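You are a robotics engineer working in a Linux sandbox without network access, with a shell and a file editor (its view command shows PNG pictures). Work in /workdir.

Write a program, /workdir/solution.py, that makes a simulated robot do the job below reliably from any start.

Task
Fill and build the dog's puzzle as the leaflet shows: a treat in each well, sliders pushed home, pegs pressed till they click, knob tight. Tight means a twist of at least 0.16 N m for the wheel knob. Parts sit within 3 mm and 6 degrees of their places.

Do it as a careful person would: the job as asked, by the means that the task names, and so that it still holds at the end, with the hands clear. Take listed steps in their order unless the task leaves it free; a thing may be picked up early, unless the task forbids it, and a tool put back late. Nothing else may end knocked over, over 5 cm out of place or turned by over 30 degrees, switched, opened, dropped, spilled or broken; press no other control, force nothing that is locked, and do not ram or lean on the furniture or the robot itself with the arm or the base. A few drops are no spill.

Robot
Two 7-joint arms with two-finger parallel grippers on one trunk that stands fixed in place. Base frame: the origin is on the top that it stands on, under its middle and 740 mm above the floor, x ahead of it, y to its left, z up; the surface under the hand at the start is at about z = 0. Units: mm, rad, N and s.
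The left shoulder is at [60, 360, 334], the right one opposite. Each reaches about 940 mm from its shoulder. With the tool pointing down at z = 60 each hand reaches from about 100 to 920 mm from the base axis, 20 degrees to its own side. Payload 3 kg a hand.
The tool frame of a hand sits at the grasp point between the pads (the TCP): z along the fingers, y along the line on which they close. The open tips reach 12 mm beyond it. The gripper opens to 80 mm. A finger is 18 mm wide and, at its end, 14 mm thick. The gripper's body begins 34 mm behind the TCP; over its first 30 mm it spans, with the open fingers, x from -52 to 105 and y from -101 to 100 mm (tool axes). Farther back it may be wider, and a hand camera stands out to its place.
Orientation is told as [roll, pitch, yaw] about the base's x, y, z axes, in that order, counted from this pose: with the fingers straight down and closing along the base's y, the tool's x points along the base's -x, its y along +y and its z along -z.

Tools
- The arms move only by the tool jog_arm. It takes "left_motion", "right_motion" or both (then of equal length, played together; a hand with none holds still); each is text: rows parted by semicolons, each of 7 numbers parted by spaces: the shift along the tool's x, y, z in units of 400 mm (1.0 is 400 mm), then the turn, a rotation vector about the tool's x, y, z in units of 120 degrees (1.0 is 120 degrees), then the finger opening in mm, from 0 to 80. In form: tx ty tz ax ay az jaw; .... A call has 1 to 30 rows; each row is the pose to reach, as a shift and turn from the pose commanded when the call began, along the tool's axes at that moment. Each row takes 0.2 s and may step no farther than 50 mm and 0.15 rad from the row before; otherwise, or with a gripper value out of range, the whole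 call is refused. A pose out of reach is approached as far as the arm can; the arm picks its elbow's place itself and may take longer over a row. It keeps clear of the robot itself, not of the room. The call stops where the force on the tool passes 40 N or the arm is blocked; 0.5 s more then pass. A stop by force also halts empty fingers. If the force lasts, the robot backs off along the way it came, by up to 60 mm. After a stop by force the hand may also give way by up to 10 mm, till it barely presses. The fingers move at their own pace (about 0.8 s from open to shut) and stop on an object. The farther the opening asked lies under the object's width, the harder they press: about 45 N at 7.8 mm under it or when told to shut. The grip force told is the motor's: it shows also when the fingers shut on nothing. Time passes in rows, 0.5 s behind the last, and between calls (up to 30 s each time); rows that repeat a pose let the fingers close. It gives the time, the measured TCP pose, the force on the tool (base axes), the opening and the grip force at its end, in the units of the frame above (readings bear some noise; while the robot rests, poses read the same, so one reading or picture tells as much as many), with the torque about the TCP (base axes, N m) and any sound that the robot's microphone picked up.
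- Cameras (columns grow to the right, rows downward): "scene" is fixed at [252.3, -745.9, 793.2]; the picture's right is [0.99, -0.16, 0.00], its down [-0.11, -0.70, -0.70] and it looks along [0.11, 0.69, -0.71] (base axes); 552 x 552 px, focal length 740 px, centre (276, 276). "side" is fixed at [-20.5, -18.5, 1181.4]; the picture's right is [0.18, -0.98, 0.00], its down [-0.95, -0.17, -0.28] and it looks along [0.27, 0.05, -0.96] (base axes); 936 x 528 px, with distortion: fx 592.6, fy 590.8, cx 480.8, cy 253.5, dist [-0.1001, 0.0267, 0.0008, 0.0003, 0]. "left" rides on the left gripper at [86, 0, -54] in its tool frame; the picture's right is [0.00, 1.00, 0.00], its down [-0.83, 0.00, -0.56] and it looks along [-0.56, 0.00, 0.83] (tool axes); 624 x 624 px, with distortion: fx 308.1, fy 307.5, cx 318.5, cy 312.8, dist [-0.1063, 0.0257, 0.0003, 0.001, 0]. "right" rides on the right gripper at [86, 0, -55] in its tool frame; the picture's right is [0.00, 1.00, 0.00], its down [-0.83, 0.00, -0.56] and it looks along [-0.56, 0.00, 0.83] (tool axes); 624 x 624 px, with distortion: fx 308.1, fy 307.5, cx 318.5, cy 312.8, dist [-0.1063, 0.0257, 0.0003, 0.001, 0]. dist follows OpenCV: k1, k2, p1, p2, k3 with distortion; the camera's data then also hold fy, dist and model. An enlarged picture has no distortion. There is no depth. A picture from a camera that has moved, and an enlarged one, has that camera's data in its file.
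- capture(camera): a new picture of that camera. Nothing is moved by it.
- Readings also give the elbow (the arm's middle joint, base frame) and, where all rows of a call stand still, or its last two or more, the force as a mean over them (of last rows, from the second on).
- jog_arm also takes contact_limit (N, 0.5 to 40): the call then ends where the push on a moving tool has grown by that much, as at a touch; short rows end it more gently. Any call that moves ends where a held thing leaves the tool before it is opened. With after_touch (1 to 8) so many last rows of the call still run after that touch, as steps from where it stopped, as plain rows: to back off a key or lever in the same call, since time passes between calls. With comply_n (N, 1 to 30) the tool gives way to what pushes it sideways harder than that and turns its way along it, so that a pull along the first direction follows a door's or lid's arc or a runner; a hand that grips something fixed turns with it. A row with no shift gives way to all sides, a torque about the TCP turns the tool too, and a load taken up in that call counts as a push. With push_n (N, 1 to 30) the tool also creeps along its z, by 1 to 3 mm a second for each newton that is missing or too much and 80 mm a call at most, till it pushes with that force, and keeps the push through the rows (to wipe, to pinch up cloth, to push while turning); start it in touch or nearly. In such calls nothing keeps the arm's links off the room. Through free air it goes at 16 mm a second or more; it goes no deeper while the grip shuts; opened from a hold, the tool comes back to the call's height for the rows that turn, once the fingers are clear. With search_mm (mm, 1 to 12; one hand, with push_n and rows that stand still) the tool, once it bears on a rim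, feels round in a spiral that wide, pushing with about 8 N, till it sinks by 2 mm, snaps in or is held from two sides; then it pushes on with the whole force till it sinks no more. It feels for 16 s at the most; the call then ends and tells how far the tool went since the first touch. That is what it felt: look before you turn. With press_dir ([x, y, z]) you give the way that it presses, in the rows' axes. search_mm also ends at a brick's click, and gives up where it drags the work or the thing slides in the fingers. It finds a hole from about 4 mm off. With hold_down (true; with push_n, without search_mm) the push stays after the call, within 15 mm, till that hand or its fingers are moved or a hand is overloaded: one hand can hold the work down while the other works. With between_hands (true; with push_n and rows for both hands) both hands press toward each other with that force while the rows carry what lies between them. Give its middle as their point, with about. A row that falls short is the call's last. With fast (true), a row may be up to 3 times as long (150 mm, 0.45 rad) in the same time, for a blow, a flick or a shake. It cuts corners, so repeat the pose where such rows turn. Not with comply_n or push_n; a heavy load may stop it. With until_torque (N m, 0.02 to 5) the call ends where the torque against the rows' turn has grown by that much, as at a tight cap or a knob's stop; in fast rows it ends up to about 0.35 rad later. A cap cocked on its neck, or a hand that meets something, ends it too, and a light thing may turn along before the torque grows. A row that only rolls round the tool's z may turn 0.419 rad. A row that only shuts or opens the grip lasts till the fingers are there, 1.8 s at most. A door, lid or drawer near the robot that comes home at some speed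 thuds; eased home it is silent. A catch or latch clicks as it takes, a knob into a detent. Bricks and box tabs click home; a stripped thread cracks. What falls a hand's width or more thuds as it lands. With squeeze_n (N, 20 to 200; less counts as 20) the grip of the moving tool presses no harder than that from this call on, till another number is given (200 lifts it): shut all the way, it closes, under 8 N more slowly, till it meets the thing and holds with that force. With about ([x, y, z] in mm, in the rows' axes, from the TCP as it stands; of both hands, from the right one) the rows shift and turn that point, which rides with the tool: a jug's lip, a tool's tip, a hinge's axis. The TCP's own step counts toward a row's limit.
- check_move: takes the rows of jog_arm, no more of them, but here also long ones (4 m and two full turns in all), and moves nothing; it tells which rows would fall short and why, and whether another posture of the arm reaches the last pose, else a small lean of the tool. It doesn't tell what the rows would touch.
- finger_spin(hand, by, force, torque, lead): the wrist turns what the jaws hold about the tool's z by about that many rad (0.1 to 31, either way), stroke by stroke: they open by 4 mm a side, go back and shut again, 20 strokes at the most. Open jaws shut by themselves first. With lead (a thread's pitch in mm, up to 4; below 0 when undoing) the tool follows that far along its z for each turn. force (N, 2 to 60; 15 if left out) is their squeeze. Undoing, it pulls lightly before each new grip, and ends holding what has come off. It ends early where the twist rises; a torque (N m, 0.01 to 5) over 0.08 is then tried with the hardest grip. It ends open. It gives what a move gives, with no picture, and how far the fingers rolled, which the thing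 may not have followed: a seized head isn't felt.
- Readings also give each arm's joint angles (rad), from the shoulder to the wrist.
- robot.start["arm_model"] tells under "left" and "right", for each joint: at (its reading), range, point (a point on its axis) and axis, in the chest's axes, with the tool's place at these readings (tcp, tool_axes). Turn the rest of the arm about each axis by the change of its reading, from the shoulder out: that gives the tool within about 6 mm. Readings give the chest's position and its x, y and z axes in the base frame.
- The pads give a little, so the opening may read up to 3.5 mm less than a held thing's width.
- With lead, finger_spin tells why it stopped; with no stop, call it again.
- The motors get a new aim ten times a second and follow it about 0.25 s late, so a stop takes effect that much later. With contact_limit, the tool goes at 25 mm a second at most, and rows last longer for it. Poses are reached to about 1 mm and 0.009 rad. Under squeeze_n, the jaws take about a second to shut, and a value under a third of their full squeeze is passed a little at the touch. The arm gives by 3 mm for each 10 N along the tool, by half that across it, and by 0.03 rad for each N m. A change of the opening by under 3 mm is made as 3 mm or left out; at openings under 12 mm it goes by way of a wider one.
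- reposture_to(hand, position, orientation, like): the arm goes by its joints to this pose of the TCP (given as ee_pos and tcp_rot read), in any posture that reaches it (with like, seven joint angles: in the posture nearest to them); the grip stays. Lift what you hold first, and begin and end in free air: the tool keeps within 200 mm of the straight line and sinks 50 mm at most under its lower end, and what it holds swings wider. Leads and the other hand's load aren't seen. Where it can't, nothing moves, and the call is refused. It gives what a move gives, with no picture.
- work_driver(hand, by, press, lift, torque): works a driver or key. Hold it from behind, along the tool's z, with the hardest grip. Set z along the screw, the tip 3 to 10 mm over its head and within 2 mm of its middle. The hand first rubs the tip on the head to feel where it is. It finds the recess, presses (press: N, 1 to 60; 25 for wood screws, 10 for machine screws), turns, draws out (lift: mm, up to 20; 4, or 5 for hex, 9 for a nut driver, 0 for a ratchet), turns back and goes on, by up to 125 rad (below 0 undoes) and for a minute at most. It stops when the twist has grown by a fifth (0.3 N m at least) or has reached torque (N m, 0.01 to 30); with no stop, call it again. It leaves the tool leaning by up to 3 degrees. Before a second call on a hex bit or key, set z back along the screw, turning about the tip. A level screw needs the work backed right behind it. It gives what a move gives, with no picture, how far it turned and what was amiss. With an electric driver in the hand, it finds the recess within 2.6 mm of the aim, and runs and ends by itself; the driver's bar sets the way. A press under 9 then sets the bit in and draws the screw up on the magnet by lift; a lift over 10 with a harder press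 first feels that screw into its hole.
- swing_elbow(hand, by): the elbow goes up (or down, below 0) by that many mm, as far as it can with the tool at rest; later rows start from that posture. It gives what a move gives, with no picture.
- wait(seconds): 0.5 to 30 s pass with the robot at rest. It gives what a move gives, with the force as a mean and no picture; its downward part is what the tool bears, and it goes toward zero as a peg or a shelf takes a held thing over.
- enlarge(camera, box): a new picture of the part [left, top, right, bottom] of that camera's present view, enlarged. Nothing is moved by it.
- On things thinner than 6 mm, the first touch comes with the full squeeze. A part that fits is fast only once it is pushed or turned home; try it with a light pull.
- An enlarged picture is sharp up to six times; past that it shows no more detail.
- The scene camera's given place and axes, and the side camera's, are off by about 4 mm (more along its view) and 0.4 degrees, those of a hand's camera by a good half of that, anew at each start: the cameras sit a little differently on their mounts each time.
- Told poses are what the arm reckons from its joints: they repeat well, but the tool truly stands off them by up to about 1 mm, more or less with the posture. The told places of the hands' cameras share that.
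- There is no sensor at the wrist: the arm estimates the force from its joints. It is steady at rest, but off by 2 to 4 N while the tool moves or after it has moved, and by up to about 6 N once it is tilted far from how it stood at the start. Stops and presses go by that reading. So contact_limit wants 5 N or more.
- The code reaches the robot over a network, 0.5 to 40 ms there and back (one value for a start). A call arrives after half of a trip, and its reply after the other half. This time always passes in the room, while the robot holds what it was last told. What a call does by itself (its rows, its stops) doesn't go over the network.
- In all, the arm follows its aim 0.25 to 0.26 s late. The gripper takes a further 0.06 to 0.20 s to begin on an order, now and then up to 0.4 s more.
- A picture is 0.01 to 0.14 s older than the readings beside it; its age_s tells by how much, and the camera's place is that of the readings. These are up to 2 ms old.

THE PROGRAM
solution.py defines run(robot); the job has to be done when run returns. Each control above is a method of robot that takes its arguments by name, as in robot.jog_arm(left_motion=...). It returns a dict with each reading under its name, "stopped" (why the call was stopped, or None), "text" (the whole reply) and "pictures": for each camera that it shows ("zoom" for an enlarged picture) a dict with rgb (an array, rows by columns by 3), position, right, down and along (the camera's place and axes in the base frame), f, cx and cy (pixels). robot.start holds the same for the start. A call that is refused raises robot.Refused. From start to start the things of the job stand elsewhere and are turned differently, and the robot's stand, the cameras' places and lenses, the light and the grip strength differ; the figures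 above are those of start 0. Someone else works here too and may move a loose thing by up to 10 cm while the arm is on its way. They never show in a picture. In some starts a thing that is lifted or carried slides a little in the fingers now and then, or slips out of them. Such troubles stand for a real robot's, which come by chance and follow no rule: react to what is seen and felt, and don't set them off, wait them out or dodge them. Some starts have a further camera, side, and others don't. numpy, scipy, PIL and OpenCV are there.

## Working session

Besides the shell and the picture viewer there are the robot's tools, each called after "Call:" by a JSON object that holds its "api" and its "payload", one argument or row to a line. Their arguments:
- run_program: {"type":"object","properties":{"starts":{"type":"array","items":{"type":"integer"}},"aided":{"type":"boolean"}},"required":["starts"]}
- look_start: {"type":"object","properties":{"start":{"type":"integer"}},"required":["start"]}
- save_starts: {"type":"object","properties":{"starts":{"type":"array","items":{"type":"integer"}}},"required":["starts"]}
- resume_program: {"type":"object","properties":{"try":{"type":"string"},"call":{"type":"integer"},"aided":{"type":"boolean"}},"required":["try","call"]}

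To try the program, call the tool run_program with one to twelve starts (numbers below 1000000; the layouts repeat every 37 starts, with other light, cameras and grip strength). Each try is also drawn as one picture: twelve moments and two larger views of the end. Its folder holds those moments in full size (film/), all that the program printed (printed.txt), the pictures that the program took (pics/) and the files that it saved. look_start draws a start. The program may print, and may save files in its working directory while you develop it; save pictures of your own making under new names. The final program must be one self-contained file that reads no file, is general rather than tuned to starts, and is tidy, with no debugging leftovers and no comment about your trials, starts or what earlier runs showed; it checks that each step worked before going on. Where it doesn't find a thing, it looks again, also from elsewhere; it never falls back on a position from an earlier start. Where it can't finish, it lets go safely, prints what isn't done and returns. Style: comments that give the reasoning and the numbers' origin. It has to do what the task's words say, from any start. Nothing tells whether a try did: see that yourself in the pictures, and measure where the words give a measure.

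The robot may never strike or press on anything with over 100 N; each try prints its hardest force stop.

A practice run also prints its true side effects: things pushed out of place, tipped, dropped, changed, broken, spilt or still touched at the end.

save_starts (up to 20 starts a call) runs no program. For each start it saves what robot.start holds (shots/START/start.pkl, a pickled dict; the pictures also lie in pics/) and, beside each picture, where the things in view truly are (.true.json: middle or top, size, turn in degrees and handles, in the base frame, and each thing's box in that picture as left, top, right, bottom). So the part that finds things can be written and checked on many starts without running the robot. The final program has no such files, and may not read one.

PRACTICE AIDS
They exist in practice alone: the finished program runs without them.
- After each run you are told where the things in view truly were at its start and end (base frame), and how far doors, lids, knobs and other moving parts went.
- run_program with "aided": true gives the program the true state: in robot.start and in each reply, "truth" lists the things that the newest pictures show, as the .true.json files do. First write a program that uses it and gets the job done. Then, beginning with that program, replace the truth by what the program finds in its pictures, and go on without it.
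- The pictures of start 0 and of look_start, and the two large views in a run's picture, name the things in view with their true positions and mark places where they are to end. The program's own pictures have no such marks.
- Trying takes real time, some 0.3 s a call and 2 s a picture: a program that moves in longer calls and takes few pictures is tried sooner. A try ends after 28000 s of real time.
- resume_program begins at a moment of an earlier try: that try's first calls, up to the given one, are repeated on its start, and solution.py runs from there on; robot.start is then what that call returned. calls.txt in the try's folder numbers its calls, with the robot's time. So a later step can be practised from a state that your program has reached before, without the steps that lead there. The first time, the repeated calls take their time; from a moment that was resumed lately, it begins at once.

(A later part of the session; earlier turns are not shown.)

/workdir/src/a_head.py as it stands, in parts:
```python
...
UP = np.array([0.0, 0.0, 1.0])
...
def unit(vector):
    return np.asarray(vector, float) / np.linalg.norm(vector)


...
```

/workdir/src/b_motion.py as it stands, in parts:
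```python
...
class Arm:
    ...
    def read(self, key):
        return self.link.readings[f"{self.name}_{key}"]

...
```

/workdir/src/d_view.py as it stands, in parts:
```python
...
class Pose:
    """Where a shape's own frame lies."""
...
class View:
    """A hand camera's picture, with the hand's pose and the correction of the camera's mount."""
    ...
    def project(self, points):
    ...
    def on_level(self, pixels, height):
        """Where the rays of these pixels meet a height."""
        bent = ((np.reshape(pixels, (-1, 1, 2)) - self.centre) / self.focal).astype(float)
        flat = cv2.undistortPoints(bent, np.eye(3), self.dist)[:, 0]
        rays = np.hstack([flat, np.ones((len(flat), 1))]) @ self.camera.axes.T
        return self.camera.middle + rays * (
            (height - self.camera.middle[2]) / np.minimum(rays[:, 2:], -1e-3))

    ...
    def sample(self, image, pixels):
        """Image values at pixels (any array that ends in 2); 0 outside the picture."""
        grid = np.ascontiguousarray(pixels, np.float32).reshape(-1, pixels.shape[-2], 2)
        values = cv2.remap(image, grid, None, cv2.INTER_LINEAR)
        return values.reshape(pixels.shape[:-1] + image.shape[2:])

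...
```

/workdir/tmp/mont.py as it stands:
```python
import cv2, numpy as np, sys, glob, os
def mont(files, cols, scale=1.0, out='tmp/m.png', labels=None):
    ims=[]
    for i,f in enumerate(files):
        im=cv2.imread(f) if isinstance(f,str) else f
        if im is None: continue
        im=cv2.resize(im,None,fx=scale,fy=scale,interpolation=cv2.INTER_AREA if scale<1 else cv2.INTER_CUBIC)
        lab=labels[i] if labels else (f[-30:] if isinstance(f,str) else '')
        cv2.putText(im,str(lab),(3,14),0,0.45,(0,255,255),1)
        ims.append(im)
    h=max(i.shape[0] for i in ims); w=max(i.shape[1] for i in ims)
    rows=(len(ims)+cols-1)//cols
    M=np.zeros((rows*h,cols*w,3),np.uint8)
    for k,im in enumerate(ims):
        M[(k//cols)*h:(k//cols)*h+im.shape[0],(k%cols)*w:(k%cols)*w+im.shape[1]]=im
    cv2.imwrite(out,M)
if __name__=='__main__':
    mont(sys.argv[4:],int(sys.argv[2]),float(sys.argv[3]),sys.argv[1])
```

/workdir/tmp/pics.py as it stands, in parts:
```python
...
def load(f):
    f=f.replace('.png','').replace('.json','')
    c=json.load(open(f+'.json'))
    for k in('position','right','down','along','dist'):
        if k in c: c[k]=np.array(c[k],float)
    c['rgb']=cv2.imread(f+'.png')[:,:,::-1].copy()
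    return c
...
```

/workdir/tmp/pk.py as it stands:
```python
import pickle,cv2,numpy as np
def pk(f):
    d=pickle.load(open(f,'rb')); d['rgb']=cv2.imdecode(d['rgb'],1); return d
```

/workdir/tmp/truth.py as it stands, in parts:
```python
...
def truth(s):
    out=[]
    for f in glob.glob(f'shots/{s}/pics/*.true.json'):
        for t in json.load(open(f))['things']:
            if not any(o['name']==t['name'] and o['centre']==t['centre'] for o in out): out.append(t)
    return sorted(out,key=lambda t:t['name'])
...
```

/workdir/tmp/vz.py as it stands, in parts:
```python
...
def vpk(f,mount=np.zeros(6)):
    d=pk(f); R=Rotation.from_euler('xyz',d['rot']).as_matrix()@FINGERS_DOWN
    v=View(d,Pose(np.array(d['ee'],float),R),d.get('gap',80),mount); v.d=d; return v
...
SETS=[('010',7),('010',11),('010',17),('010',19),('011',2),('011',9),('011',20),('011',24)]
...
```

```bash
cd /workdir && cat tmp/vz.py && cat tmp/t6.py && cat dev/xutil.py && cat dev/x4.py
```

```text
import sys,pickle,glob,time,json
sys.path.insert(0,'/workdir/tmp')
import os
exec(''.join(open(f).read() for f in sorted(glob.glob('/workdir/src/[a-e]_*.py'))))
from pk import pk
from mont import mont
from truth import truth
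def vpk(f,mount=np.zeros(6)):
    d=pk(f); R=Rotation.from_euler('xyz',d['rot']).as_matrix()@FINGERS_DOWN
    v=View(d,Pose(np.array(d['ee'],float),R),d.get('gap',80),mount); v.d=d; return v
def vpng(f,wide=None,gap=80,mount=np.zeros(6)):
    def ld(f):
        c=json.load(open(f[:-4]+'.json')); c['rgb']=cv2.imread(f)[:,:,::-1].copy(); return c
    c=ld(f); w=ld(wide) if wide else c
    A=np.array([w[k] for k in('right','down','along')]).T
    C=np.array([[0,1,0],[-0.8272,0,-0.562],[-0.562,0,0.8272]]).T
    R=Rotation.from_matrix(A@C.T).as_matrix()
    return View(c,Pose(np.array(w['position'])-R@[86,0,-54.5],R),gap,mount)
def overlay(v,items,crop=None,size=620,mask=True):
    im=v.rgb[:,:,::-1].copy()
    if mask:
        cs,_=cv2.findContours(v.free,cv2.RETR_LIST,cv2.CHAIN_APPROX_NONE); cv2.drawContours(im,cs,-1,(255,128,0),1)
    x0=y0=0; w=im.shape[0]
    if crop:
        uv=np.vstack([v.project(p.to_base(s.hull)) for s,p in items]); c=(uv.max(0)+uv.min(0))/2; w=int(max((uv.max(0)-uv.min(0)).max()*crop,20)); x0,y0=(c-w/2).astype(int)
    k=size/w
    im=cv2.warpAffine(im,np.array([[k,0,-k*x0],[0,k,-k*y0]]),(size,size),flags=cv2.INTER_CUBIC)
    for s,p in items:
        own,t,o=s.edges(p.to_own(v.camera.middle)); uv=(v.project(p.to_base(own))-[x0,y0])*k
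        for (a,b),oo in zip(uv,o):
            if abs(a)<5000 and abs(b)<5000: cv2.circle(im,(int(a*16),int(b*16)),14,(0,255,0) if oo else (255,255,0),-1,cv2.LINE_AA,4)
    return im
X,Y,Z=np.eye(3)
SETS=[('010',7),('010',11),('010',17),('010',19),('011',2),('011',9),('011',20),('011',24)]
def vstart(s,cam):
    st=pickle.load(open(f'/workdir/shots/{s}/start.pkl','rb'))
    R=Rotation.from_euler('xyz',st[cam+'_tcp_rot']).as_matrix()@FINGERS_DOWN
    return View(st['pictures'][cam],Pose(np.array(st[cam+'_ee_pos'],float),R),80,np.zeros(6))
def allviews(starts=True):
    mounts=pickle.load(open('/workdir/tmp/mounts.pkl','rb'))
    for run,s in SETS:
        for H in 'LR':
            for n in('s%s0','s%s1','c%s0','c%s1','c%s2'): yield s,n%H,vpk(f'/workdir/runs/{run}_start{s}/{n%H}.pkl',mounts[s,H])
    if starts:
        for s in list(range(37))+[37,74,111]:
            for cam in('left','right'): yield s,cam,vstart(s,cam)
exec(open('tmp/vz.py').read())
import collections
SH={'round dog treat':TREAT,'window wheel':WHEEL,'wheel collar':COLLAR,'puzzle slider':SLIDER,'red cone':CONE,'yellow cone':CONE,'blue cone':CONE,'puzzle board':BOARD}
acc=collections.defaultdict(list); woods=[]
for s,n,v in allviews():
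    lg=np.log(cv2.GaussianBlur(v.rgb.astype(np.float32),(0,0),1)+12); L=(lg[...,0]+2*lg[...,1]+lg[...,2])/4; a=lg[...,0]-lg[...,1]; b=lg[...,2]-lg[...,1]
    F=np.dstack([L,a,b]); G=np.mgrid[0:624:4,0:624:4].transpose(1,2,0)[...,::-1].reshape(-1,2); P=v.on_level(G,0); f=F[G[:,1],G[:,0]]
    ok=(P[:,0]>100)&(P[:,0]<650)&(abs(P[:,1])<520)&(v.free[G[:,1],G[:,0]]>0)&(f[:,1]>0.1)&(f[:,2]<-0.2)
    if ok.sum()<200: continue
    w=np.median(f[ok],0); woods.append((s,n,w))
    acc['wood'].append(f[ok][::20]-w)
    for t in truth(s):
        if t['name'] not in SH: continue
        S=SH[t['name']]; c=np.array(t['centre'],float)
        if S is BOARD: c[2]=15.5
        m=np.zeros((624,624),np.uint8); r=0.5 if S is not BOARD else 0.9
        if v.camera.to_own(c)[2]<50: continue
        v.cover(m,Pose(c,turn_z(math.radians(t['yaw']))).to_base(S.hull*r)); m&=v.free
        if m.sum()>10: x=F[m>0]-w; acc[t['name']].append(x[np.random.randint(len(x),size=60)])
for s,n,w in woods[:30]: print(s,n,np.round(w,2),end='; ')
W=np.array([w for _,_,w in woods]); print('\nwood range',W.min(0),W.max(0))
im=np.zeros((900,1800,3),np.uint8); cols={'wood':(90,130,170),'round dog treat':(255,255,255),'window wheel':(0,255,0),'wheel collar':(128,128,128),'puzzle slider':(0,128,255),'red cone':(0,0,255),'yellow cone':(0,255,255),'blue cone':(255,0,0),'puzzle board':(160,160,0)}
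for k,x in acc.items():
    x=np.vstack(x); print(k,len(x),[np.round(np.percentile(x[:,i],[5,25,50,75,95]),2).tolist() for i in range(3)])
    for p in x[np.random.randint(len(x),size=3000)]:
        cv2.circle(im,(int(450+p[1]*250),int(550-p[2]*250)),1,cols[k],-1); cv2.circle(im,(int(1350+p[1]*250),int(250-p[0]*250)),1,cols[k],-1)
for g in np.arange(-1.5,1.6,.5):
    for x0 in(450,1350): cv2.line(im,(int(x0+g*250),0),(int(x0+g*250),899),(50,50,50))
for g in np.arange(-3,3,.5): cv2.line(im,(0,int(550-g*250)),(899,int(550-g*250)),(50,50,50)); cv2.line(im,(900,int(250-g*250)),(1799,int(250-g*250)),(50,50,50))
cv2.imwrite('tmp/m1.png',im)
import sys,pickle
def show(A,tag,r=None):
    L=A.link.readings;n=A.name
    print(tag,n,'t',L['clock'],'pos',L[n+'_ee_pos'],'err',np.round(A.position-A.aim,1),'rot',L[n+'_tcp_rot'],'F',L[n+'_contact_force'],'gap',L[n+'_finger_gap'],L[n+'_finger_force'],'q',L[n+'_joint angles'][2])
    if r is not None:
        keep=[l for l in r['text'].split('\n') if not l.startswith(('left_','right_','chest','clock')) and 'joints allow' not in l]
        if keep: print('   >>',' | '.join(keep)[:400])
def proj(c,P):
    d=np.atleast_2d(P)-c['position']
    z=d@c['along']; x=d@c['right']/z; y=d@c['down']/z
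    if 'dist' in c:
        k1,k2,p1,p2,k3=c['dist']; r2=x*x+y*y; g=1+k1*r2+k2*r2*r2+k3*r2**3
        x,y=x*g+2*p1*x*y+p2*(r2+2*x*x), y*g+p1*(r2+2*y*y)+2*p2*x*y
    return np.stack([c['cx']+c['f']*x,c['cy']+c.get('fy',c['f'])*y],-1)
def keep(link,cam,p,name):
    d=dict(p); L=link.readings
    if cam in('left','right'): d['ee']=L[cam+'_ee_pos']; d['rot']=L[cam+'_tcp_rot']; d['gap']=L[cam+'_finger_gap']
    d['truth']=L.get('truth'); d['rgb']=cv2.imencode('.png',p['rgb'])[1]
    pickle.dump(d,open(name+'.pkl','wb'))
def snap(link,cam,name,P=None,half=80):
    p=link.call('capture',camera=cam)['pictures'][cam]; keep(link,cam,p,name)
    if P is not None:
        u,v=proj(p,np.array(P,float))[0]; H,W=p['rgb'].shape[:2]; u=np.clip(u,half,W-half); v=np.clip(v,half,H-half)
        z=link.call('enlarge',camera=cam,box=[int(k) for k in(u-half,v-half,u+half,v+half)])['pictures']['zoom']; keep(link,cam,z,name+'z')
def tru(link,key,near=None):
    T=[t for t in link.readings.get('truth',[]) if key in t['name']]
    if near is not None: T=sorted(T,key=lambda t:apart(t['centre'],near))[:1]
    for t in T: print('   truth',t['name'],t['centre'],t['yaw'],t['tilt'])
def B(x,y): return [388+y,20-x]
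def pick(A,xy,z,yaw,open_,sq=20,H=140,lean=0.):
    A.travel([*xy,H],attitude(yaw,lean),open_); show(A,'over'); A.go([*xy,z+10],attitude(yaw,lean)); A.go([*xy,z],attitude(yaw,lean),step=5)
    r=A.go(jaw=0,squeeze_n=sq); show(A,'grip',r)
    A.go([*xy,H])
def peg(k,lean,sq):
    A=Arm(k,'right'); rad=math.radians
    sh=np.array([0.71,-0.70]); H=np.array([350.,-259])-sh*6
    pick(A,H,13.3,2.363,35,30); snap(k,'right','p0',A.aim,75)
    Q=np.array([450,-470.]); 
    y0=0 if lean>0 else 2.6
    A.travel([*Q,100],attitude(y0)); show(A,'relay')
    A.go([*Q,25]); A.go([*Q,13.6],step=3); A.go(jaw=30,hold=1); A.go([*Q,100]); snap(k,'right','p1',[*Q,9],60); tru(k,'peg',Q)
    sh=-level(y0)
    y1=0 if lean>0 else y0-math.pi
    R=attitude(y1,rad(lean))
    z=15.5
    A.travel([*Q,80],R); snap(k,'right','p2',[*Q,9],70)
    A.go([*Q,25],R); A.go([*Q,z],R,step=3); show(A,'at')
    A.go(jaw=0,squeeze_n=sq); show(A,'grip'); P0,Rm=A.position,A.axes; snap(k,'right','p3',A.aim+[0,0,-6],80)
    A.go([*Q,120]); snap(k,'right','p4',A.aim+[0,0,-6],80); tru(k,'peg',Q)
    tip=Rm.T@(np.array([*Q,9])+sh*22-P0); print('tip',tip,'axis',Rm.T@sh)
    R=attitude(math.pi/2,rad(lean-90)) if lean>0 else attitude(math.pi,rad(lean+90))
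    hole=np.array([*B(118,-8),31.])
    A.travel(hole-R@tip+[0,0,60],R,height=170); show(A,'above')
    A.go(hole-R@tip+[0,0,6],R); snap(k,'right','p5',hole+[0,0,12],90); tru(k,'peg',hole); show(A,'hover')
    snap(k,'side','p5s',hole,45)
    r=A.go(hole-R@tip+[0,0,-13],step=1,contact_limit=6); show(A,'touch',r); print('tip at',A.position+A.axes@tip-hole); tru(k,'peg',hole)
    snap(k,'right','p6',hole+[0,0,12],90)
    r=A.go(hold=1,push_n=8,search_mm=3,press_dir=[float(v) for v in A.aim_axes.T@-UP]); show(A,'search',r); print('tip at',A.position+A.axes@tip-hole)
    snap(k,'right','p7',hole+[0,0,12],90)
    A.go(jaw=28,hold=2); A.go(A.aim+[0,0,70]); snap(k,'right','p8',hole,60); tru(k,'peg',hole)
    A.travel([*hole[:2],120],attitude(math.pi/2),0); A.go([*hole[:2],82],attitude(math.pi/2)); snap(k,'right','p9',hole+[0,0,12],90); tru(k,'peg',hole)
    r=A.go([*hole[:2],60],step=1.5,contact_limit=5); show(A,'top',r)
    for i in range(16):
        r=A.go(A.aim+[0,0,-1.5],touching=True); show(A,'press',r)
        if A.force[2]>30 or r['stopped']: break
    A.go(A.aim+[0,0,50]); snap(k,'right','pa',hole+[0,0,12],70); tru(k,'peg',hole); tru(k,'board')
def slider(k):
    A=Arm(k,'right')
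    for xy,yaw,sg,off in(((378,-194),78-90,1,1.8),((537,-69),-169+90+180,-1,-1.5)):
        pick(A,xy,22,math.radians(yaw),35,40); snap(k,'right','s0%d'%sg,A.aim+[0,0,-10],120)
        S=B(sg*118-off,-45)
        A.travel([*S,100],attitude(0)); A.go([*S,63],attitude(0)); show(A,'hover'); snap(k,'right','s1%d'%sg,A.aim+[0,0,-15],130)
        r=A.go(hold=1,push_n=8,search_mm=4); show(A,'search',r); tru(k,'slider',S)
        y0=A.aim[1]; z=A.aim[2]
        if sg==1:
            for y in (-10,20,50,56,59,62,65):
                r=A.go([B(118,y)[0],y0,A.aim[2]],step=6,push_n=3); show(A,'slide %d'%y,r); tru(k,'slider',A.aim); tru(k,'board')
            A.go(jaw=25,hold=1)
        else:
            A.go(jaw=26,hold=1); A.go(A.aim+[0,0,25]); c=B(-118,-45-13-9-8)
            A.go([*c,z+25],jaw=0); A.go([*c,z+3],step=10); show(A,'behind')
            for y in (-10,20,50,56,59,62,65):
                r=A.go([*B(-118,y-22),z+3],step=8,touching=True); show(A,'push %d'%y,r); tru(k,'slider',A.aim); tru(k,'board')
            A.go(A.aim+[-8,0,0])
        A.go(A.aim+[0,0,80]); snap(k,'right','s2%d'%sg,[*B(sg*118,62),40],90); tru(k,'slider',A.aim); tru(k,'board')
def posture(k):
    A=Arm(k,'right')
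    A.travel([310,-259,130],attitude(0)); show(A,'near'); print(A.read('joint angles'),A.read('elbow'))
    A.travel([480,-400,140],attitude(0)); show(A,'out'); print(A.read('joint angles'),A.read('elbow'))
    A.raise_elbow(); show(A,'elbow'); print(A.read('joint angles'),A.read('elbow'))
    r=A.call('swing_elbow',by=100); show(A,'elbow',r); print(A.read('joint angles'),A.read('elbow'))
    for p,R in(([400,-100,140],attitude(2.5)),([350,-600,140],attitude(-1.5))):
        q,m=A.chain.solve(p,R)
        r=A.call('reposture_to',position=p,orientation=[float(v) for v in Rotation.from_matrix(R@FINGERS_DOWN).as_euler('xyz')],like=[float(v) for v in q[0]]); show(A,'repost',r); print(q,A.read('joint angles'),A.read('elbow'))
    for p,R in(([400,-100,140],attitude(2.5)),([350,-600,140],attitude(-1.5))):
        A.travel(p,R); show(A,'travel'); print(A.read('joint angles'),A.read('elbow'))
    for p,R in(([400,-100,140],attitude(2.5)),([350,-600,140],attitude(-1.5))):
        A.travel(p,R,pace=1.0); show(A,'travel1'); print(A.read('joint angles'),A.read('elbow'))
    A.travel([335,-750,350],attitude(-0.9)); show(A,'park')
    A=Arm(k,'left')
    for xy,ln in(((138,262),45),((184,343),45),((214,102),20),((234,54),0)):
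        yaw=heading(np.array([*xy,0])-A.chain.shoulder); R=attitude(yaw,math.radians(ln))
        print(xy,A.chain.solve([*xy,16],R)[1],A.shortfall(A.route(np.array([*xy,100.]),R,34,140,0.7)))
        try: A.travel([*xy,100],R,34)
        except Trouble as e: print(e)
        show(A,'hover'); snap(k,'left','t0%d'%xy[0],[*xy,8],60); print(A.shortfall(A.straight([*xy,16])))
        r=A.go([*xy,16],step=20); show(A,'down',r); snap(k,'left','t1%d'%xy[0],[*xy,8],80)
        r=A.go(jaw=0,squeeze_n=20); show(A,'grip',r); A.go(A.aim+[0,0,50]); snap(k,'left','t2%d'%xy[0],A.aim+[0,0,-8],80); tru(k,'treat',A.aim)
        A.go(A.aim-[0,0,49],step=20); A.go(jaw=34); A.go(A.aim+[0,0,70]); print(A.read('joint angles'),A.read('elbow'))
def run(robot):
    sys.stdout=open('log.txt','w',buffering=1)
    k=Link(robot); s=round(robot.start['left_ee_pos'][0])
    if s==515: peg(k,50,30)
    if s==582: peg(k,-28,30)
    if s==553: slider(k)
    if s==543: posture(k)
```

View /workdir/start0/pics/000_scene.png

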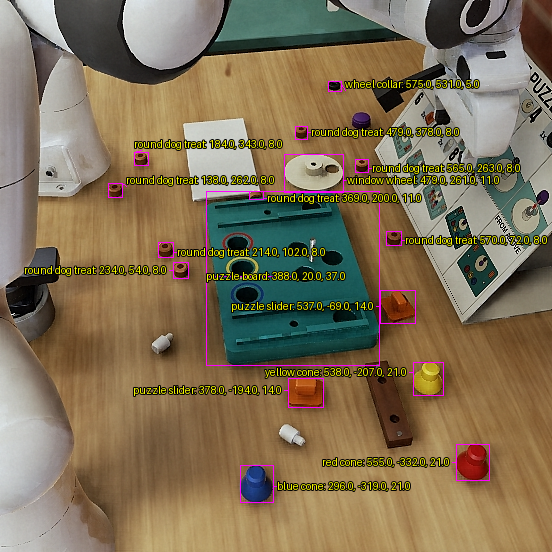

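View /workdir/start0/pics/000_side.png

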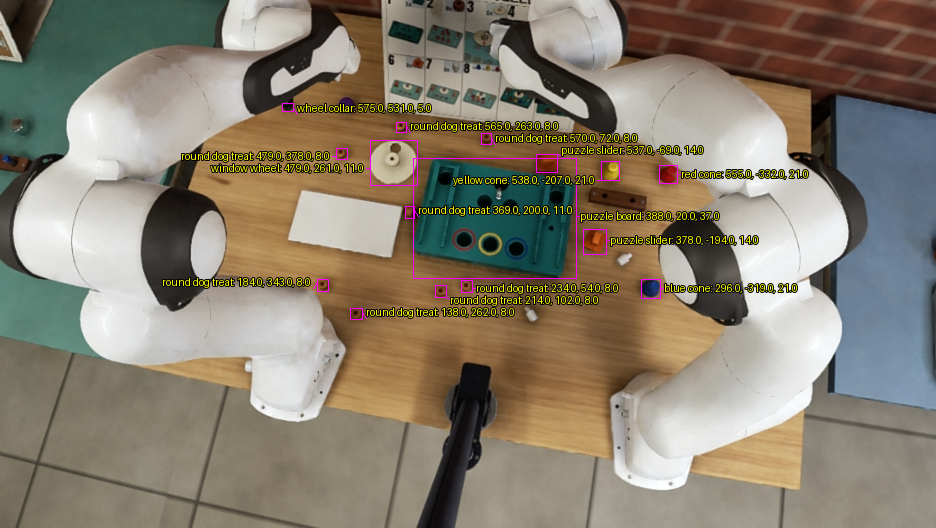

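```bash
cd /workdir && cat tmp/truth.py tmp/pk.py tmp/pm.py tmp/mont.py; ls runs/010_start7 runs/016_start0 shots/0 shots/0/pics; python3 -c "
import sys; sys.path.insert(0,'tmp')
from truth import truth
for t in truth(7): print(t)
"; python3 tmp/pm.py tmp/m1.png 2 1 runs/010_start7/sL0.pkl runs/010_start7/sL1.pkl runs/010_start7/sR0.pkl runs/010_start7/sR1.pkl
```

```text
import json,glob,pickle
def truth(s):
    out=[]
    for f in glob.glob(f'shots/{s}/pics/*.true.json'):
        for t in json.load(open(f))['things']:
            if not any(o['name']==t['name'] and o['centre']==t['centre'] for o in out): out.append(t)
    return sorted(out,key=lambda t:t['name'])
if __name__=='__main__':
    import collections
    names=collections.Counter()
    for s in range(37):
        T=truth(s)
        st=pickle.load(open(f'shots/{s}/start.pkl','rb'))
        b=[t for t in T if t['name']=='puzzle board'][0]
        for t in T: names[(t['name'],tuple(t['size']))]+=1
        odd=[(t['name'][-6:],t['centre'],t['tilt']) for t in T if (t['tilt']>2 or t['foot_top_z'][0]>1)]
        print(s,b['centre'][:2],b['yaw'],len(T),st['left_ee_pos'],st['right_ee_pos'],odd)
    for k,v in names.items(): print(k,v)
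import pickle,cv2,numpy as np
def pk(f):
    d=pickle.load(open(f,'rb')); d['rgb']=cv2.imdecode(d['rgb'],1); return d
import sys,glob,os; sys.path.insert(0,'tmp')
from pk import pk
from mont import mont
out,cols,scale=sys.argv[1],int(sys.argv[2]),float(sys.argv[3]); fs=sys.argv[4:]
mont([pk(f)['rgb'][:,:,::-1].copy() for f in fs],cols,scale,out,[f[5:-4] for f in fs])
import cv2, numpy as np, sys, glob, os
def mont(files, cols, scale=1.0, out='tmp/m.png', labels=None):
    ims=[]
    for i,f in enumerate(files):
        im=cv2.imread(f) if isinstance(f,str) else f
        if im is None: continue
        im=cv2.resize(im,None,fx=scale,fy=scale,interpolation=cv2.INTER_AREA if scale<1 else cv2.INTER_CUBIC)
        lab=labels[i] if labels else (f[-30:] if isinstance(f,str) else '')
        cv2.putText(im,str(lab),(3,14),0,0.45,(0,255,255),1)
        ims.append(im)
    h=max(i.shape[0] for i in ims); w=max(i.shape[1] for i in ims)
    rows=(len(ims)+cols-1)//cols
    M=np.zeros((rows*h,cols*w,3),np.uint8)
    for k,im in enumerate(ims):
        M[(k//cols)*h:(k//cols)*h+im.shape[0],(k%cols)*w:(k%cols)*w+im.shape[1]]=im
    cv2.imwrite(out,M)
if __name__=='__main__':
    mont(sys.argv[4:],int(sys.argv[2]),float(sys.argv[3]),sys.argv[1])
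runs/010_start7:
cL0.pkl
cL1.pkl
cL2.pkl
cR0.pkl
cR1.pkl
cR2.pkl
calls.txt
film
film.png
pics
printed.txt
sL0.pkl
sL1.pkl
sR0.pkl
sR1.pkl
solution.py

runs/016_start0:
calls.txt
film
film.png
log.txt
p0.pkl
p0z.pkl
p1.pkl
p1z.pkl
p2.pkl
p2z.pkl
p3.pkl
p3z.pkl
p4.pkl
p4z.pkl
p5.pkl
p5s.pkl
p5sz.pkl
p5z.pkl
p6.pkl
p6z.pkl
p7.pkl
p7z.pkl
p8.pkl
p8z.pkl
p9.pkl
p9z.pkl
pa.pkl
paz.pkl
pics
printed.txt
solution.py

shots/0:
pics
start.pkl

shots/0/pics:
000_left.json
000_left.png
000_left.true.json
000_right.json
000_right.png
000_right.true.json
000_scene.json
000_scene.png
000_scene.true.json
000_side.json
000_side.png
000_side.true.json
{'name': 'blue cone', 'centre': [401.0, -347.0, 21.0], 'size': [38.0, 38.0, 41.0], 'yaw': -105.0, 'tilt': 0, 'foot_top_z': [0.0, 41.0], 'box': [424, 381, 447, 408]}
{'name': 'puzzle board', 'centre': [384.0, -25.0, 37.0], 'size': [310.0, 210.0, 74.0], 'yaw': -88.0, 'tilt': 0, 'foot_top_z': [0.0, 74.0], 'box': [419, 189, 567, 333]}
{'name': 'puzzle slider', 'centre': [574.0, -39.0, 14.0], 'size': [40.0, 44.0, 27.0], 'yaw': -64.0, 'tilt': 0, 'foot_top_z': [0.0, 27.0], 'box': [575, 282, 602, 302]}
{'name': 'puzzle slider', 'centre': [219.0, -255.0, 14.0], 'size': [40.0, 44.0, 27.0], 'yaw': -92.0, 'tilt': 0, 'foot_top_z': [0.0, 27.0], 'box': [353, 307, 384, 332]}
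{'name': 'red cone', 'centre': [277.0, -321.0, 21.0], 'size': [38.0, 38.0, 41.0], 'yaw': 42.0, 'tilt': 0, 'foot_top_z': [0.0, 41.0], 'box': [365, 343, 387, 369]}
{'name': 'round dog treat', 'centre': [164.0, 14.0, 8.0], 'size': [22.0, 22.0, 15.0], 'yaw': 50.0, 'tilt': 0, 'foot_top_z': [0.0, 15.0], 'box': [404, 210, 415, 220]}
{'name': 'round dog treat', 'centre': [353.0, 259.0, 16.0], 'size': [22.0, 22.0, 15.0], 'yaw': -3.0, 'tilt': 0, 'foot_top_z': [8.0, 23.0], 'box': [525, 163, 535, 173]}
{'name': 'round dog treat', 'centre': [452.0, 247.0, 11.0], 'size': [22.0, 22.0, 15.0], 'yaw': 2.0, 'tilt': 38, 'foot_top_z': [-4.0, 27.0], 'box': [563, 178, 574, 188]}
{'name': 'round dog treat', 'centre': [281.0, 203.0, 16.0], 'size': [22.0, 22.0, 15.0], 'yaw': -72.0, 'tilt': 0, 'foot_top_z': [8.0, 23.0], 'box': [487, 169, 497, 179]}
{'name': 'round dog treat', 'centre': [484.0, 329.0, 8.0], 'size': [22.0, 22.0, 15.0], 'yaw': -168.0, 'tilt': 0, 'foot_top_z': [0.0, 15.0], 'box': [586, 162, 596, 171]}
{'name': 'round dog treat', 'centre': [239.0, -23.0, 8.0], 'size': [22.0, 22.0, 15.0], 'yaw': 66.0, 'tilt': 0, 'foot_top_z': [0.0, 15.0], 'box': [427, 231, 438, 242]}
{'name': 'round dog treat', 'centre': [197.0, 335.0, 8.0], 'size': [22.0, 22.0, 15.0], 'yaw': -93.0, 'tilt': 0, 'foot_top_z': [0.0, 15.0], 'box': [476, 134, 485, 142]}
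{'name': 'round dog treat', 'centre': [397.0, 287.0, 8.0], 'size': [22.0, 22.0, 15.0], 'yaw': 136.0, 'tilt': 0, 'foot_top_z': [0.0, 15.0], 'box': [546, 163, 556, 173]}
{'name': 'wheel collar', 'centre': [445.0, 228.0, 5.0], 'size': [24.0, 23.0, 9.0], 'yaw': -68.0, 'tilt': 0, 'foot_top_z': [0.0, 9.0], 'box': [558, 184, 568, 194]}
{'name': 'window wheel', 'centre': [576.0, 252.0, 11.0], 'size': [101.0, 101.0, 22.0], 'yaw': 167.0, 'tilt': 0, 'foot_top_z': [0.0, 22.0], 'box': [599, 182, 626, 214]}
{'name': 'yellow cone', 'centre': [367.0, -272.0, 21.0], 'size': [38.0, 38.0, 41.0], 'yaw': -52.0, 'tilt': 0, 'foot_top_z': [0.0, 41.0], 'box': [425, 338, 448, 363]}
```

View /workdir/tmp/m1.png

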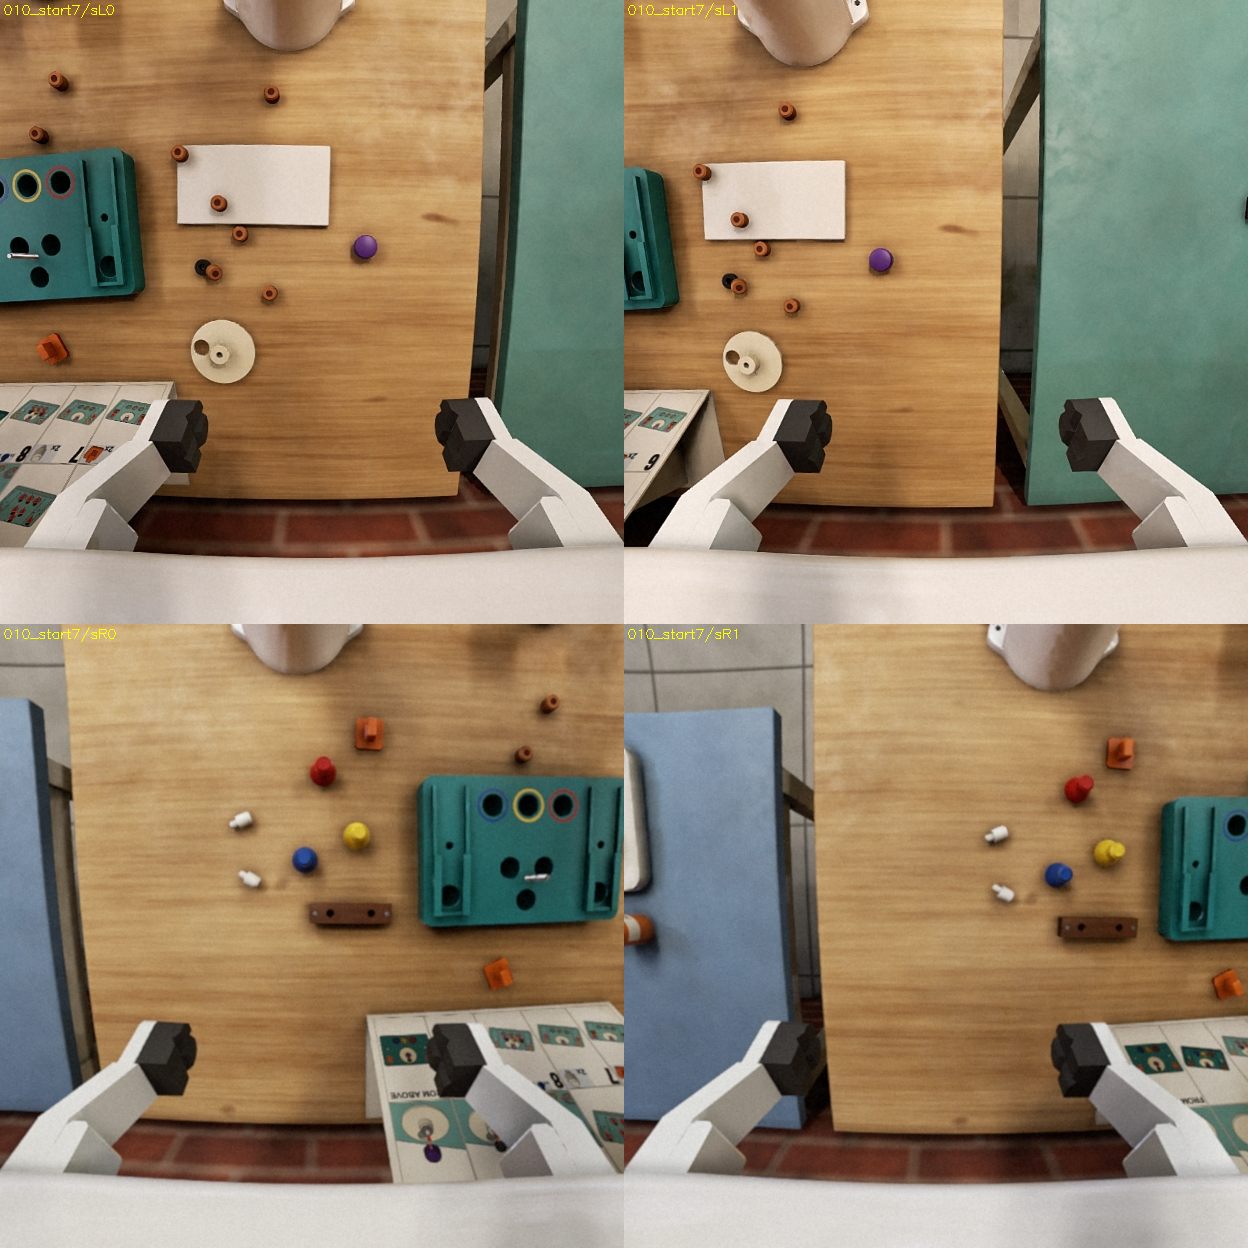

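```bash
cd /workdir && python3 tmp/truth.py | cut -c1-260 | head -40
```

```text
0 [388.0, 20.0] -90.0 16 [515.4, 386.5, 272.7] [588.3, -30.7, 269.1] [(' treat', [369.0, 200.0, 11.0], 90)]
1 [424.0, -146.0] 93.0 16 [542.9, 264.8, 299.7] [528.4, -165.9, 258.0] [(' treat', [280.0, 195.0, 11.0], 90)]
2 [355.0, -122.0] -87.0 16 [595.5, 135.9, 308.3] [468.1, -380.1, 349.4] [(' treat', [513.0, 141.0, 17.0], 0)]
3 [401.0, -50.0] -87.0 16 [564.6, 309.3, 285.9] [552.2, -217.3, 308.5] [(' treat', [339.0, 193.0, 16.0], 0), (' treat', [305.0, 374.0, 16.0], 0)]
4 [388.0, -30.0] -90.0 16 [482.2, 236.4, 278.7] [578.2, -258.0, 279.6] [(' treat', [369.0, 319.0, 16.0], 0)]
5 [334.0, -189.0] -2.0 16 [638.3, 220.0, 279.7] [566.4, -319.7, 278.6] [(' treat', [330.0, 188.0, 16.0], 0)]
6 [388.0, 70.0] -90.0 16 [548.3, 388.3, 256.6] [681.4, -36.9, 275.6] [(' treat', [326.0, 361.0, 16.0], 0)]
7 [384.0, -25.0] -88.0 16 [503.7, 438.1, 345.0] [621.8, -116.7, 317.1] [(' treat', [353.0, 259.0, 16.0], 0), (' treat', [452.0, 247.0, 11.0], 38), (' treat', [281.0, 203.0, 16.0], 0)]
8 [415.0, 41.0] 171.0 16 [526.1, 402.9, 272.4] [556.5, -60.8, 272.4] [(' treat', [312.0, 290.0, 16.0], 0)]
9 [326.0, 163.0] 179.0 16 [351.6, 471.1, 335.6] [558.0, 42.5, 310.2] [(' treat', [281.0, 431.0, 16.0], 0), (' treat', [362.0, 387.0, 11.0], 30)]
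10 [398.0, -44.0] -88.0 16 [541.9, 261.2, 326.5] [537.4, -166.5, 294.4] [(' treat', [347.0, 382.0, 16.0], 0)]
11 [315.0, -123.0] 3.0 16 [518.6, 211.2, 280.3] [493.4, -309.9, 341.9] [(' treat', [476.0, 221.0, 12.0], 45), (' treat', [307.0, 96.0, 16.0], 0)]
12 [362.0, -133.0] 1.0 16 [471.4, 262.3, 304.8] [612.4, -254.7, 313.4] []
13 [417.0, -146.0] -86.0 16 [580.0, 347.4, 268.0] [535.8, -181.4, 334.3] [(' treat', [142.0, -53.0, 11.0], 34), (' treat', [296.0, 265.0, 16.0], 0)]
14 [365.0, -245.0] -91.0 16 [641.5, 126.3, 258.2] [501.9, -370.6, 312.3] [(' treat', [190.0, 94.0, 16.0], 0), (' treat', [277.0, 79.0, 16.0], 0)]
15 [381.0, -137.0] -89.0 16 [559.8, 342.5, 344.3] [590.6, -109.1, 334.0] [(' treat', [375.0, 136.0, 16.0], 0)]
16 [317.0, -154.0] -3.0 16 [669.0, 164.3, 350.1] [533.2, -305.5, 297.7] [(' treat', [388.0, 52.0, 11.0], 35)]
17 [274.0, -168.0] -176.0 16 [564.6, 256.4, 340.6] [694.4, -359.6, 241.4] [(' treat', [179.0, 300.0, 16.0], 0), (' treat', [395.0, 163.0, 11.0], 38), (' treat', [220.0, 94.0, 11.0], 90)]
18 [393.0, -33.0] -92.0 16 [516.1, 274.2, 294.5] [554.3, -79.4, 291.6] [(' treat', [372.0, 367.0, 16.0], 0)]
19 [381.0, 264.0] -86.0 16 [352.0, 539.7, 287.5] [553.5, 85.5, 316.8] []
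20 [315.0, -210.0] -85.0 16 [605.1, 171.6, 308.1] [510.3, -373.6, 273.2] [(' treat', [287.0, 51.0, 16.0], 0), (' treat', [272.0, 252.0, 11.0], 32), (' treat', [344.0, 49.0, 11.0], 90)]
21 [400.0, 171.0] -89.0 16 [416.5, 530.0, 345.8] [555.2, 70.2, 332.9] [(' treat', [397.0, 531.0, 16.0], 0), (' treat', [348.0, 449.0, 16.0], 0)]
22 [340.0, 124.0] -2.0 16 [423.1, 451.9, 357.6] [535.1, 94.3, 269.8] [(' treat', [352.0, 360.0, 16.0], 0), (' treat', [317.0, 426.0, 16.0], 0)]
23 [338.0, -80.0] -90.0 16 [535.8, 200.3, 346.6] [491.0, -269.8, 273.6] [(' treat', [241.0, 314.0, 16.0], 0), (' treat', [327.0, 273.0, 16.0], 0)]
24 [248.0, -25.0] -3.0 16 [536.6, 252.6, 315.6] [629.3, -217.8, 248.7] [(' treat', [367.0, 385.0, 11.0], 36), (' treat', [236.0, 282.0, 16.0], 0), (' treat', [310.0, 439.0, 11.0], 29)]
25 [241.0, -53.0] 0.0 16 [423.7, 294.9, 342.7] [553.6, -206.4, 332.3] [(' treat', [405.0, 346.0, 11.0], 32), (' treat', [338.0, 269.0, 16.0], 0)]
26 [409.0, -25.0] -90.0 16 [604.7, 351.3, 355.1] [670.6, -154.6, 290.6] [(' treat', [355.0, 261.0, 16.0], 0), (' treat', [293.0, 252.0, 16.0], 0)]
27 [376.0, 66.0] -89.0 16 [429.0, 516.3, 339.9] [588.7, 68.2, 320.4] [(' treat', [279.0, 402.0, 16.0], 0)]
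28 [400.0, -139.0] -90.0 16 [660.3, 213.1, 264.3] [539.1, -250.6, 255.3] [(' treat', [295.0, 134.0, 16.0], 0), (' treat', [275.0, 67.0, 11.0], 90)]
29 [403.0, -75.0] -84.0 16 [627.9, 260.8, 309.4] [635.8, -290.7, 333.5] [(' treat', [252.0, 374.0, 11.0], 29), (' treat', [261.0, 169.0, 16.0], 0), (' treat', [289.0, 239.0, 16.0], 0)]
30 [320.0, -175.0] -164.0 16 [593.6, 315.6, 311.0] [564.2, -241.2, 250.5] [(' treat', [392.0, 215.0, 10.0], 22)]
31 [388.0, -30.0] -90.0 16 [495.8, 314.1, 354.8] [535.2, -172.3, 340.6] [(' treat', [308.0, 362.0, 16.0], 0)]
32 [246.0, -2.0] -6.0 16 [470.0, 260.9, 310.6] [545.7, -118.9, 304.6] [(' treat', [302.0, 220.0, 16.0], 0)]
33 [378.0, 31.0] 84.0 16 [425.1, 520.1, 342.6] [558.3, 45.8, 333.9] [(' treat', [267.0, 305.0, 16.0], 0)]
34 [388.0, 170.0] -90.0 16 [411.1, 456.1, 259.0] [571.5, 40.2, 251.3] [(' treat', [335.0, 565.0, 16.0], 0), (' treat', [360.0, 442.0, 16.0], 0)]
35 [370.0, 167.0] -85.0 16 [330.5, 460.0, 352.9] [547.6, 102.6, 249.3] [(' treat', [479.0, 574.0, 11.0], 90)]
36 [422.0, -51.0] -74.0 16 [520.8, 267.5, 354.0] [581.5, -147.3, 260.4] [(' treat', [245.0, 311.0, 11.0], 90), (' treat', [363.0, 408.0, 16.0], 0)]
('blue cone', (38.0, 38.0, 41.0)) 36
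('puzzle board', (310.0, 210.0, 74.0)) 37
('puzzle slider', (40.0, 44.0, 27.0)) 74
```

```bash
cd /workdir && cat dev/xsurvey.py | tail -40; grep -h -i -A1 "spin\|rolled" runs/0*/log.txt runs/0*/printed.txt | grep -i "rolled\|twist" | cut -c1-330 | sort | uniq | head -20
cat > tmp/t7.py <<'E'
exec(open('tmp/vz.py').read())
mounts=pickle.load(open('/workdir/tmp/mounts.pkl','rb'))
ims=[];lab=[]
xs=np.arange(-100,1000,3.);ys=np.arange(900,-900,-3.)
G=np.stack(np.broadcast_arrays(xs[::-1,None],ys[None,:],0.),-1)
for run,s in SETS:
    out=[]
    for H in 'LR':
        v=vpk(f'runs/{run}_start{s}/s{H}0.pkl',mounts[s,H])
        uv=v.project(G); out.append(v.sample(v.rgb*v.free[...,None],uv)[...,::-1])
    m=np.where((ys>0)[None,:,None]&(out[0].sum(2,keepdims=True)>0)|(out[1].sum(2,keepdims=True)==0),out[0],out[1]).copy()
    for x in range(0,1000,200): cv2.line(m,(0,int((997-x)/3)),(12,int((997-x)/3)),(0,255,255))
    ims.append(m);lab.append(s)
mont(ims,3,1,'tmp/m1.png',lab)
E
python3 tmp/t7.py
```

```text
def run(robot):
    b=Bot(robot)
    bd=[t for t in robot.start['truth'] if 'board' in t['name']][0]['centre']
    both(b,[500,400,380],down(0,0.45),[500,-330,380],down(0,0.45)); b.L.show(); b.R.show()
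    lpic(b,'left','sL0'); lpic(b,'right','sR0')
    for A,O,sg in((b.L,b.R,1),(b.R,b.L,-1)):
        phi=math.atan2(bd[1]-360*sg,bd[0]-60)
        if A is b.L: both(b,[bd[0],bd[1],200],down(phi+1.2),[480,-520,380],down(0,0.45))
        else: both(b,[480,560,380],down(0,0.45),[bd[0],bd[1],200],down(phi-1.2))
        A.show(); lpic(b,O.n,'s%s1'%O.n[0].upper())
        lpic(b,A.n,'c%s0'%A.n[0].upper())
        for k in(1,2):
            A.go(R=down(phi+sg*(1.2-1.45*k)),astep=0.4); A.show(); lpic(b,A.n,'c%s%d'%(A.n[0].upper(),k))
   >> fingers rolled: 0.995 | strokes: 1
   >> stops so far: 1, the hardest at 40 N | fingers rolled: 0.0 | strokes: 2 | stopped: the twist at the wrist rose to the torque asked for
   >> stops so far: 1, the hardest at 40 N | fingers rolled: 1.117 | strokes: 3 | stopped: the twist at the wrist rose to the torque asked for
   >> stops so far: 1, the hardest at 40 N | fingers rolled: 15.533 | strokes: 6
   >> stops so far: 1, the hardest at 40 N | fingers rolled: 20.595 | strokes: 7
spin left t 316.1 pos [425.6, 21.7, 81.0] err [0. 0. 0.] rot [0.005, -0.004, -2.958] F [-0.7, 0.4, -0.8] T [-0.19, -0.1, 0.13] gap 49.1 0.0 stop the twist at the wrist rose to the torque asked for
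spin left t 329.1 pos [425.9, 21.7, 80.9] err [0. 0. 0.] rot [0.003, -0.003, -2.981] F [-1.1, 0.7, 0.1] T [-0.17, -0.09, 0.09] gap 49.1 0.1 stop the twist at the wrist rose to the torque asked for
```

View /workdir/tmp/m1.png

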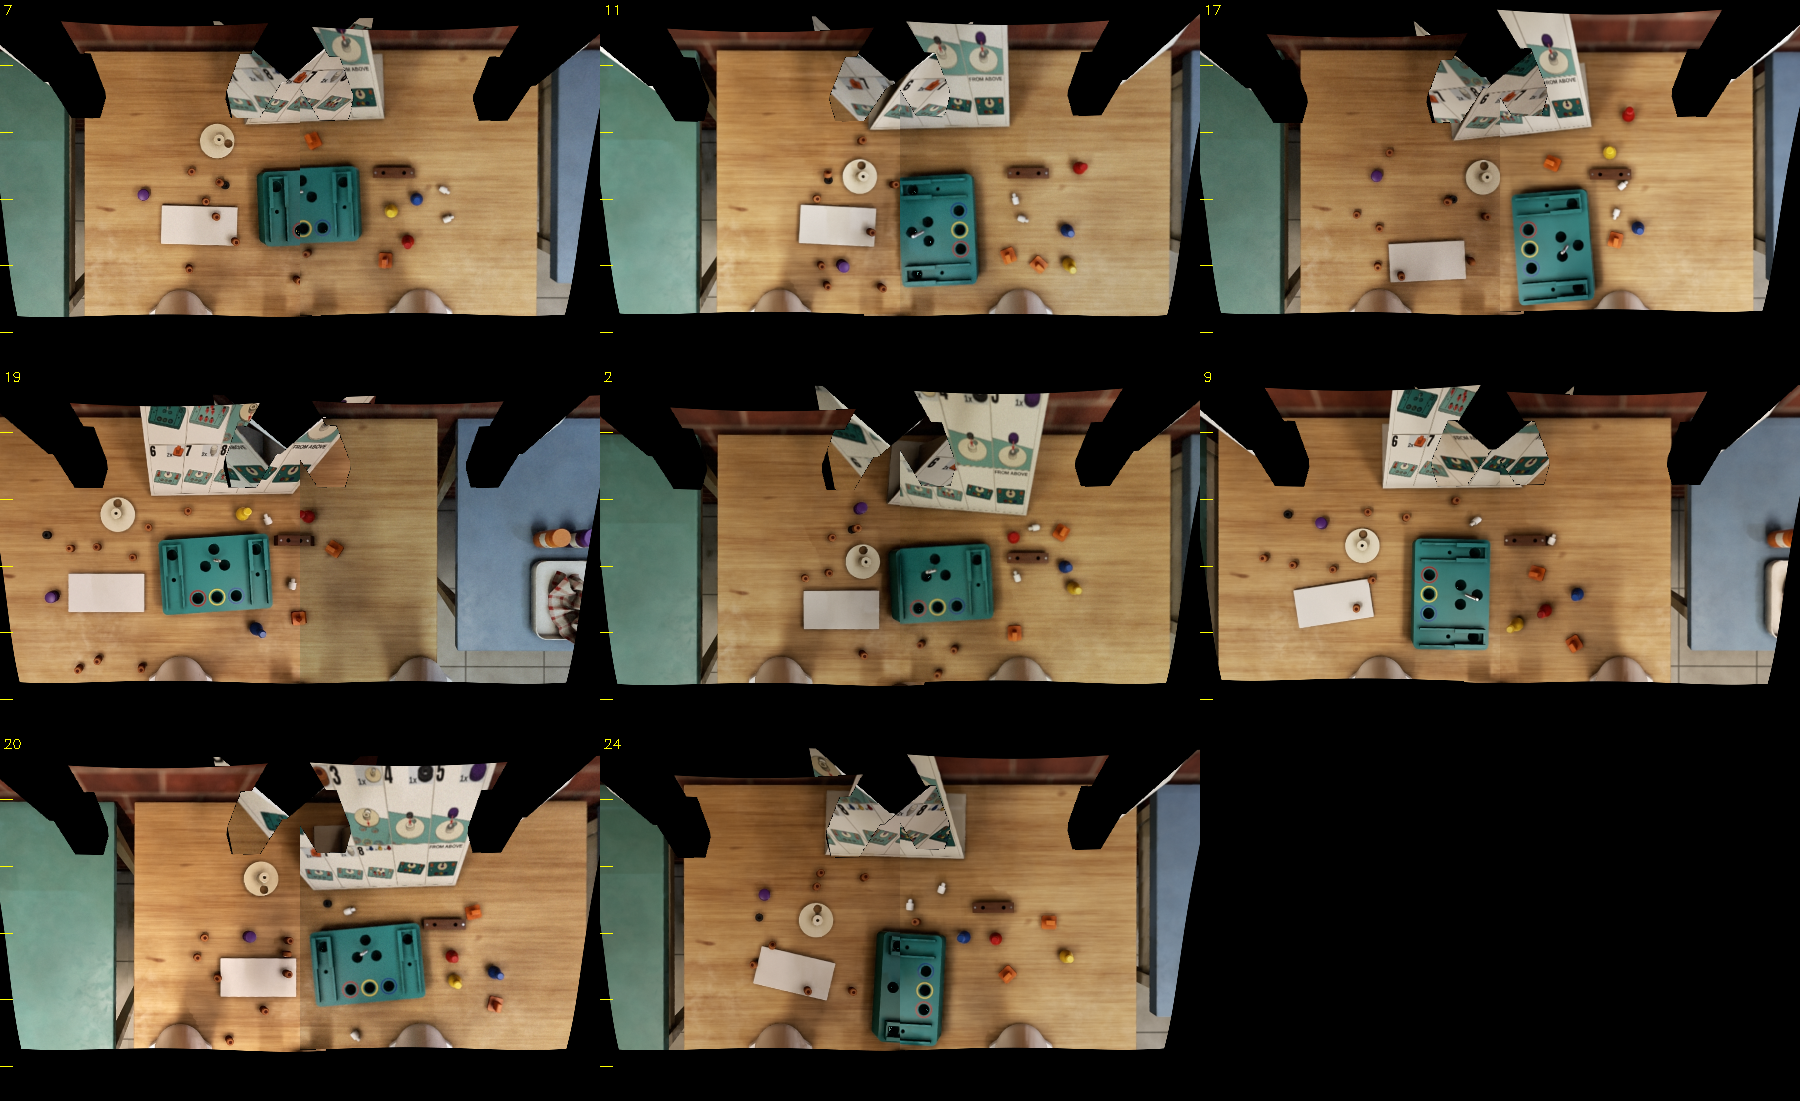

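```bash
cd /workdir && cat > tmp/t8.py <<'E'
exec(open('tmp/vz.py').read())
ims=[]
for s in (20,24,2):
    st=pickle.load(open(f'shots/{s}/start.pkl','rb'))
    c=st['pictures']['scene']; v=View(c,Pose(np.array([0,0,5000.]),np.eye(3)),80,np.zeros(6))
    a,b={20:((537,-35),(547,-468)),24:((630,222),(622,-195)),2:((597,35),(560,-385))}[s]
    a=np.array([*a,0.]);b=np.array([*b,0.]); n=np.cross(UP,unit(b-a))
    for cam in('scene','side','left'):
        if cam not in st['pictures']: continue
        if cam=='left': v=vpk(f'runs/011_start{s}/cL0.pkl')
        else: v=View(st['pictures'][cam],Pose(np.array([0,0,5000.]),np.eye(3)),80,np.zeros(6))
        im=v.rgb[...,::-1].copy()
        P=[a,b,b+188*n+230*UP,a+188*n+230*UP,a,a+188*n,a+188*n+230*UP,b+188*n+230*UP,b+188*n,b]
        uv=v.project(np.array(P)); cv2.polylines(im,[uv.astype(np.int32)],False,(255,0,255),1); ims.append(im[:560,-620:])
mont(ims,3,1,'tmp/m1.png')
for n in ('p0','p5','p8'):
    w,z=vpk(f'runs/016_start0/{n}.pkl'),vpk(f'runs/016_start0/{n}z.pkl')
    G=np.mgrid[20:600:20,20:600:20].transpose(1,2,0).astype(float); P=z.on_level(G,0).reshape(G.shape)if 0 else z.on_level(G,0)
    print(z.rgb.shape,np.median(z.sample(z.rgb,z.project(P)).astype(float)/w.sample(w.rgb,w.project(P)),0))
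E
python3 tmp/t8.py
```

```text
(624, 624, 3) [0.98395722 0.98989899 0.98611111]
(624, 624, 3) [0.91666667 0.92105263        nan]
(624, 624, 3) [ nan 0.75 0.75]/workdir/tmp/t8.py:19: RuntimeWarning: divide by zero encountered in divide
  print(z.rgb.shape,np.median(z.sample(z.rgb,z.project(P)).astype(float)/w.sample(w.rgb,w.project(P)),0))
/workdir/tmp/t8.py:19: RuntimeWarning: invalid value encountered in divide
  print(z.rgb.shape,np.median(z.sample(z.rgb,z.project(P)).astype(float)/w.sample(w.rgb,w.project(P)),0))
```

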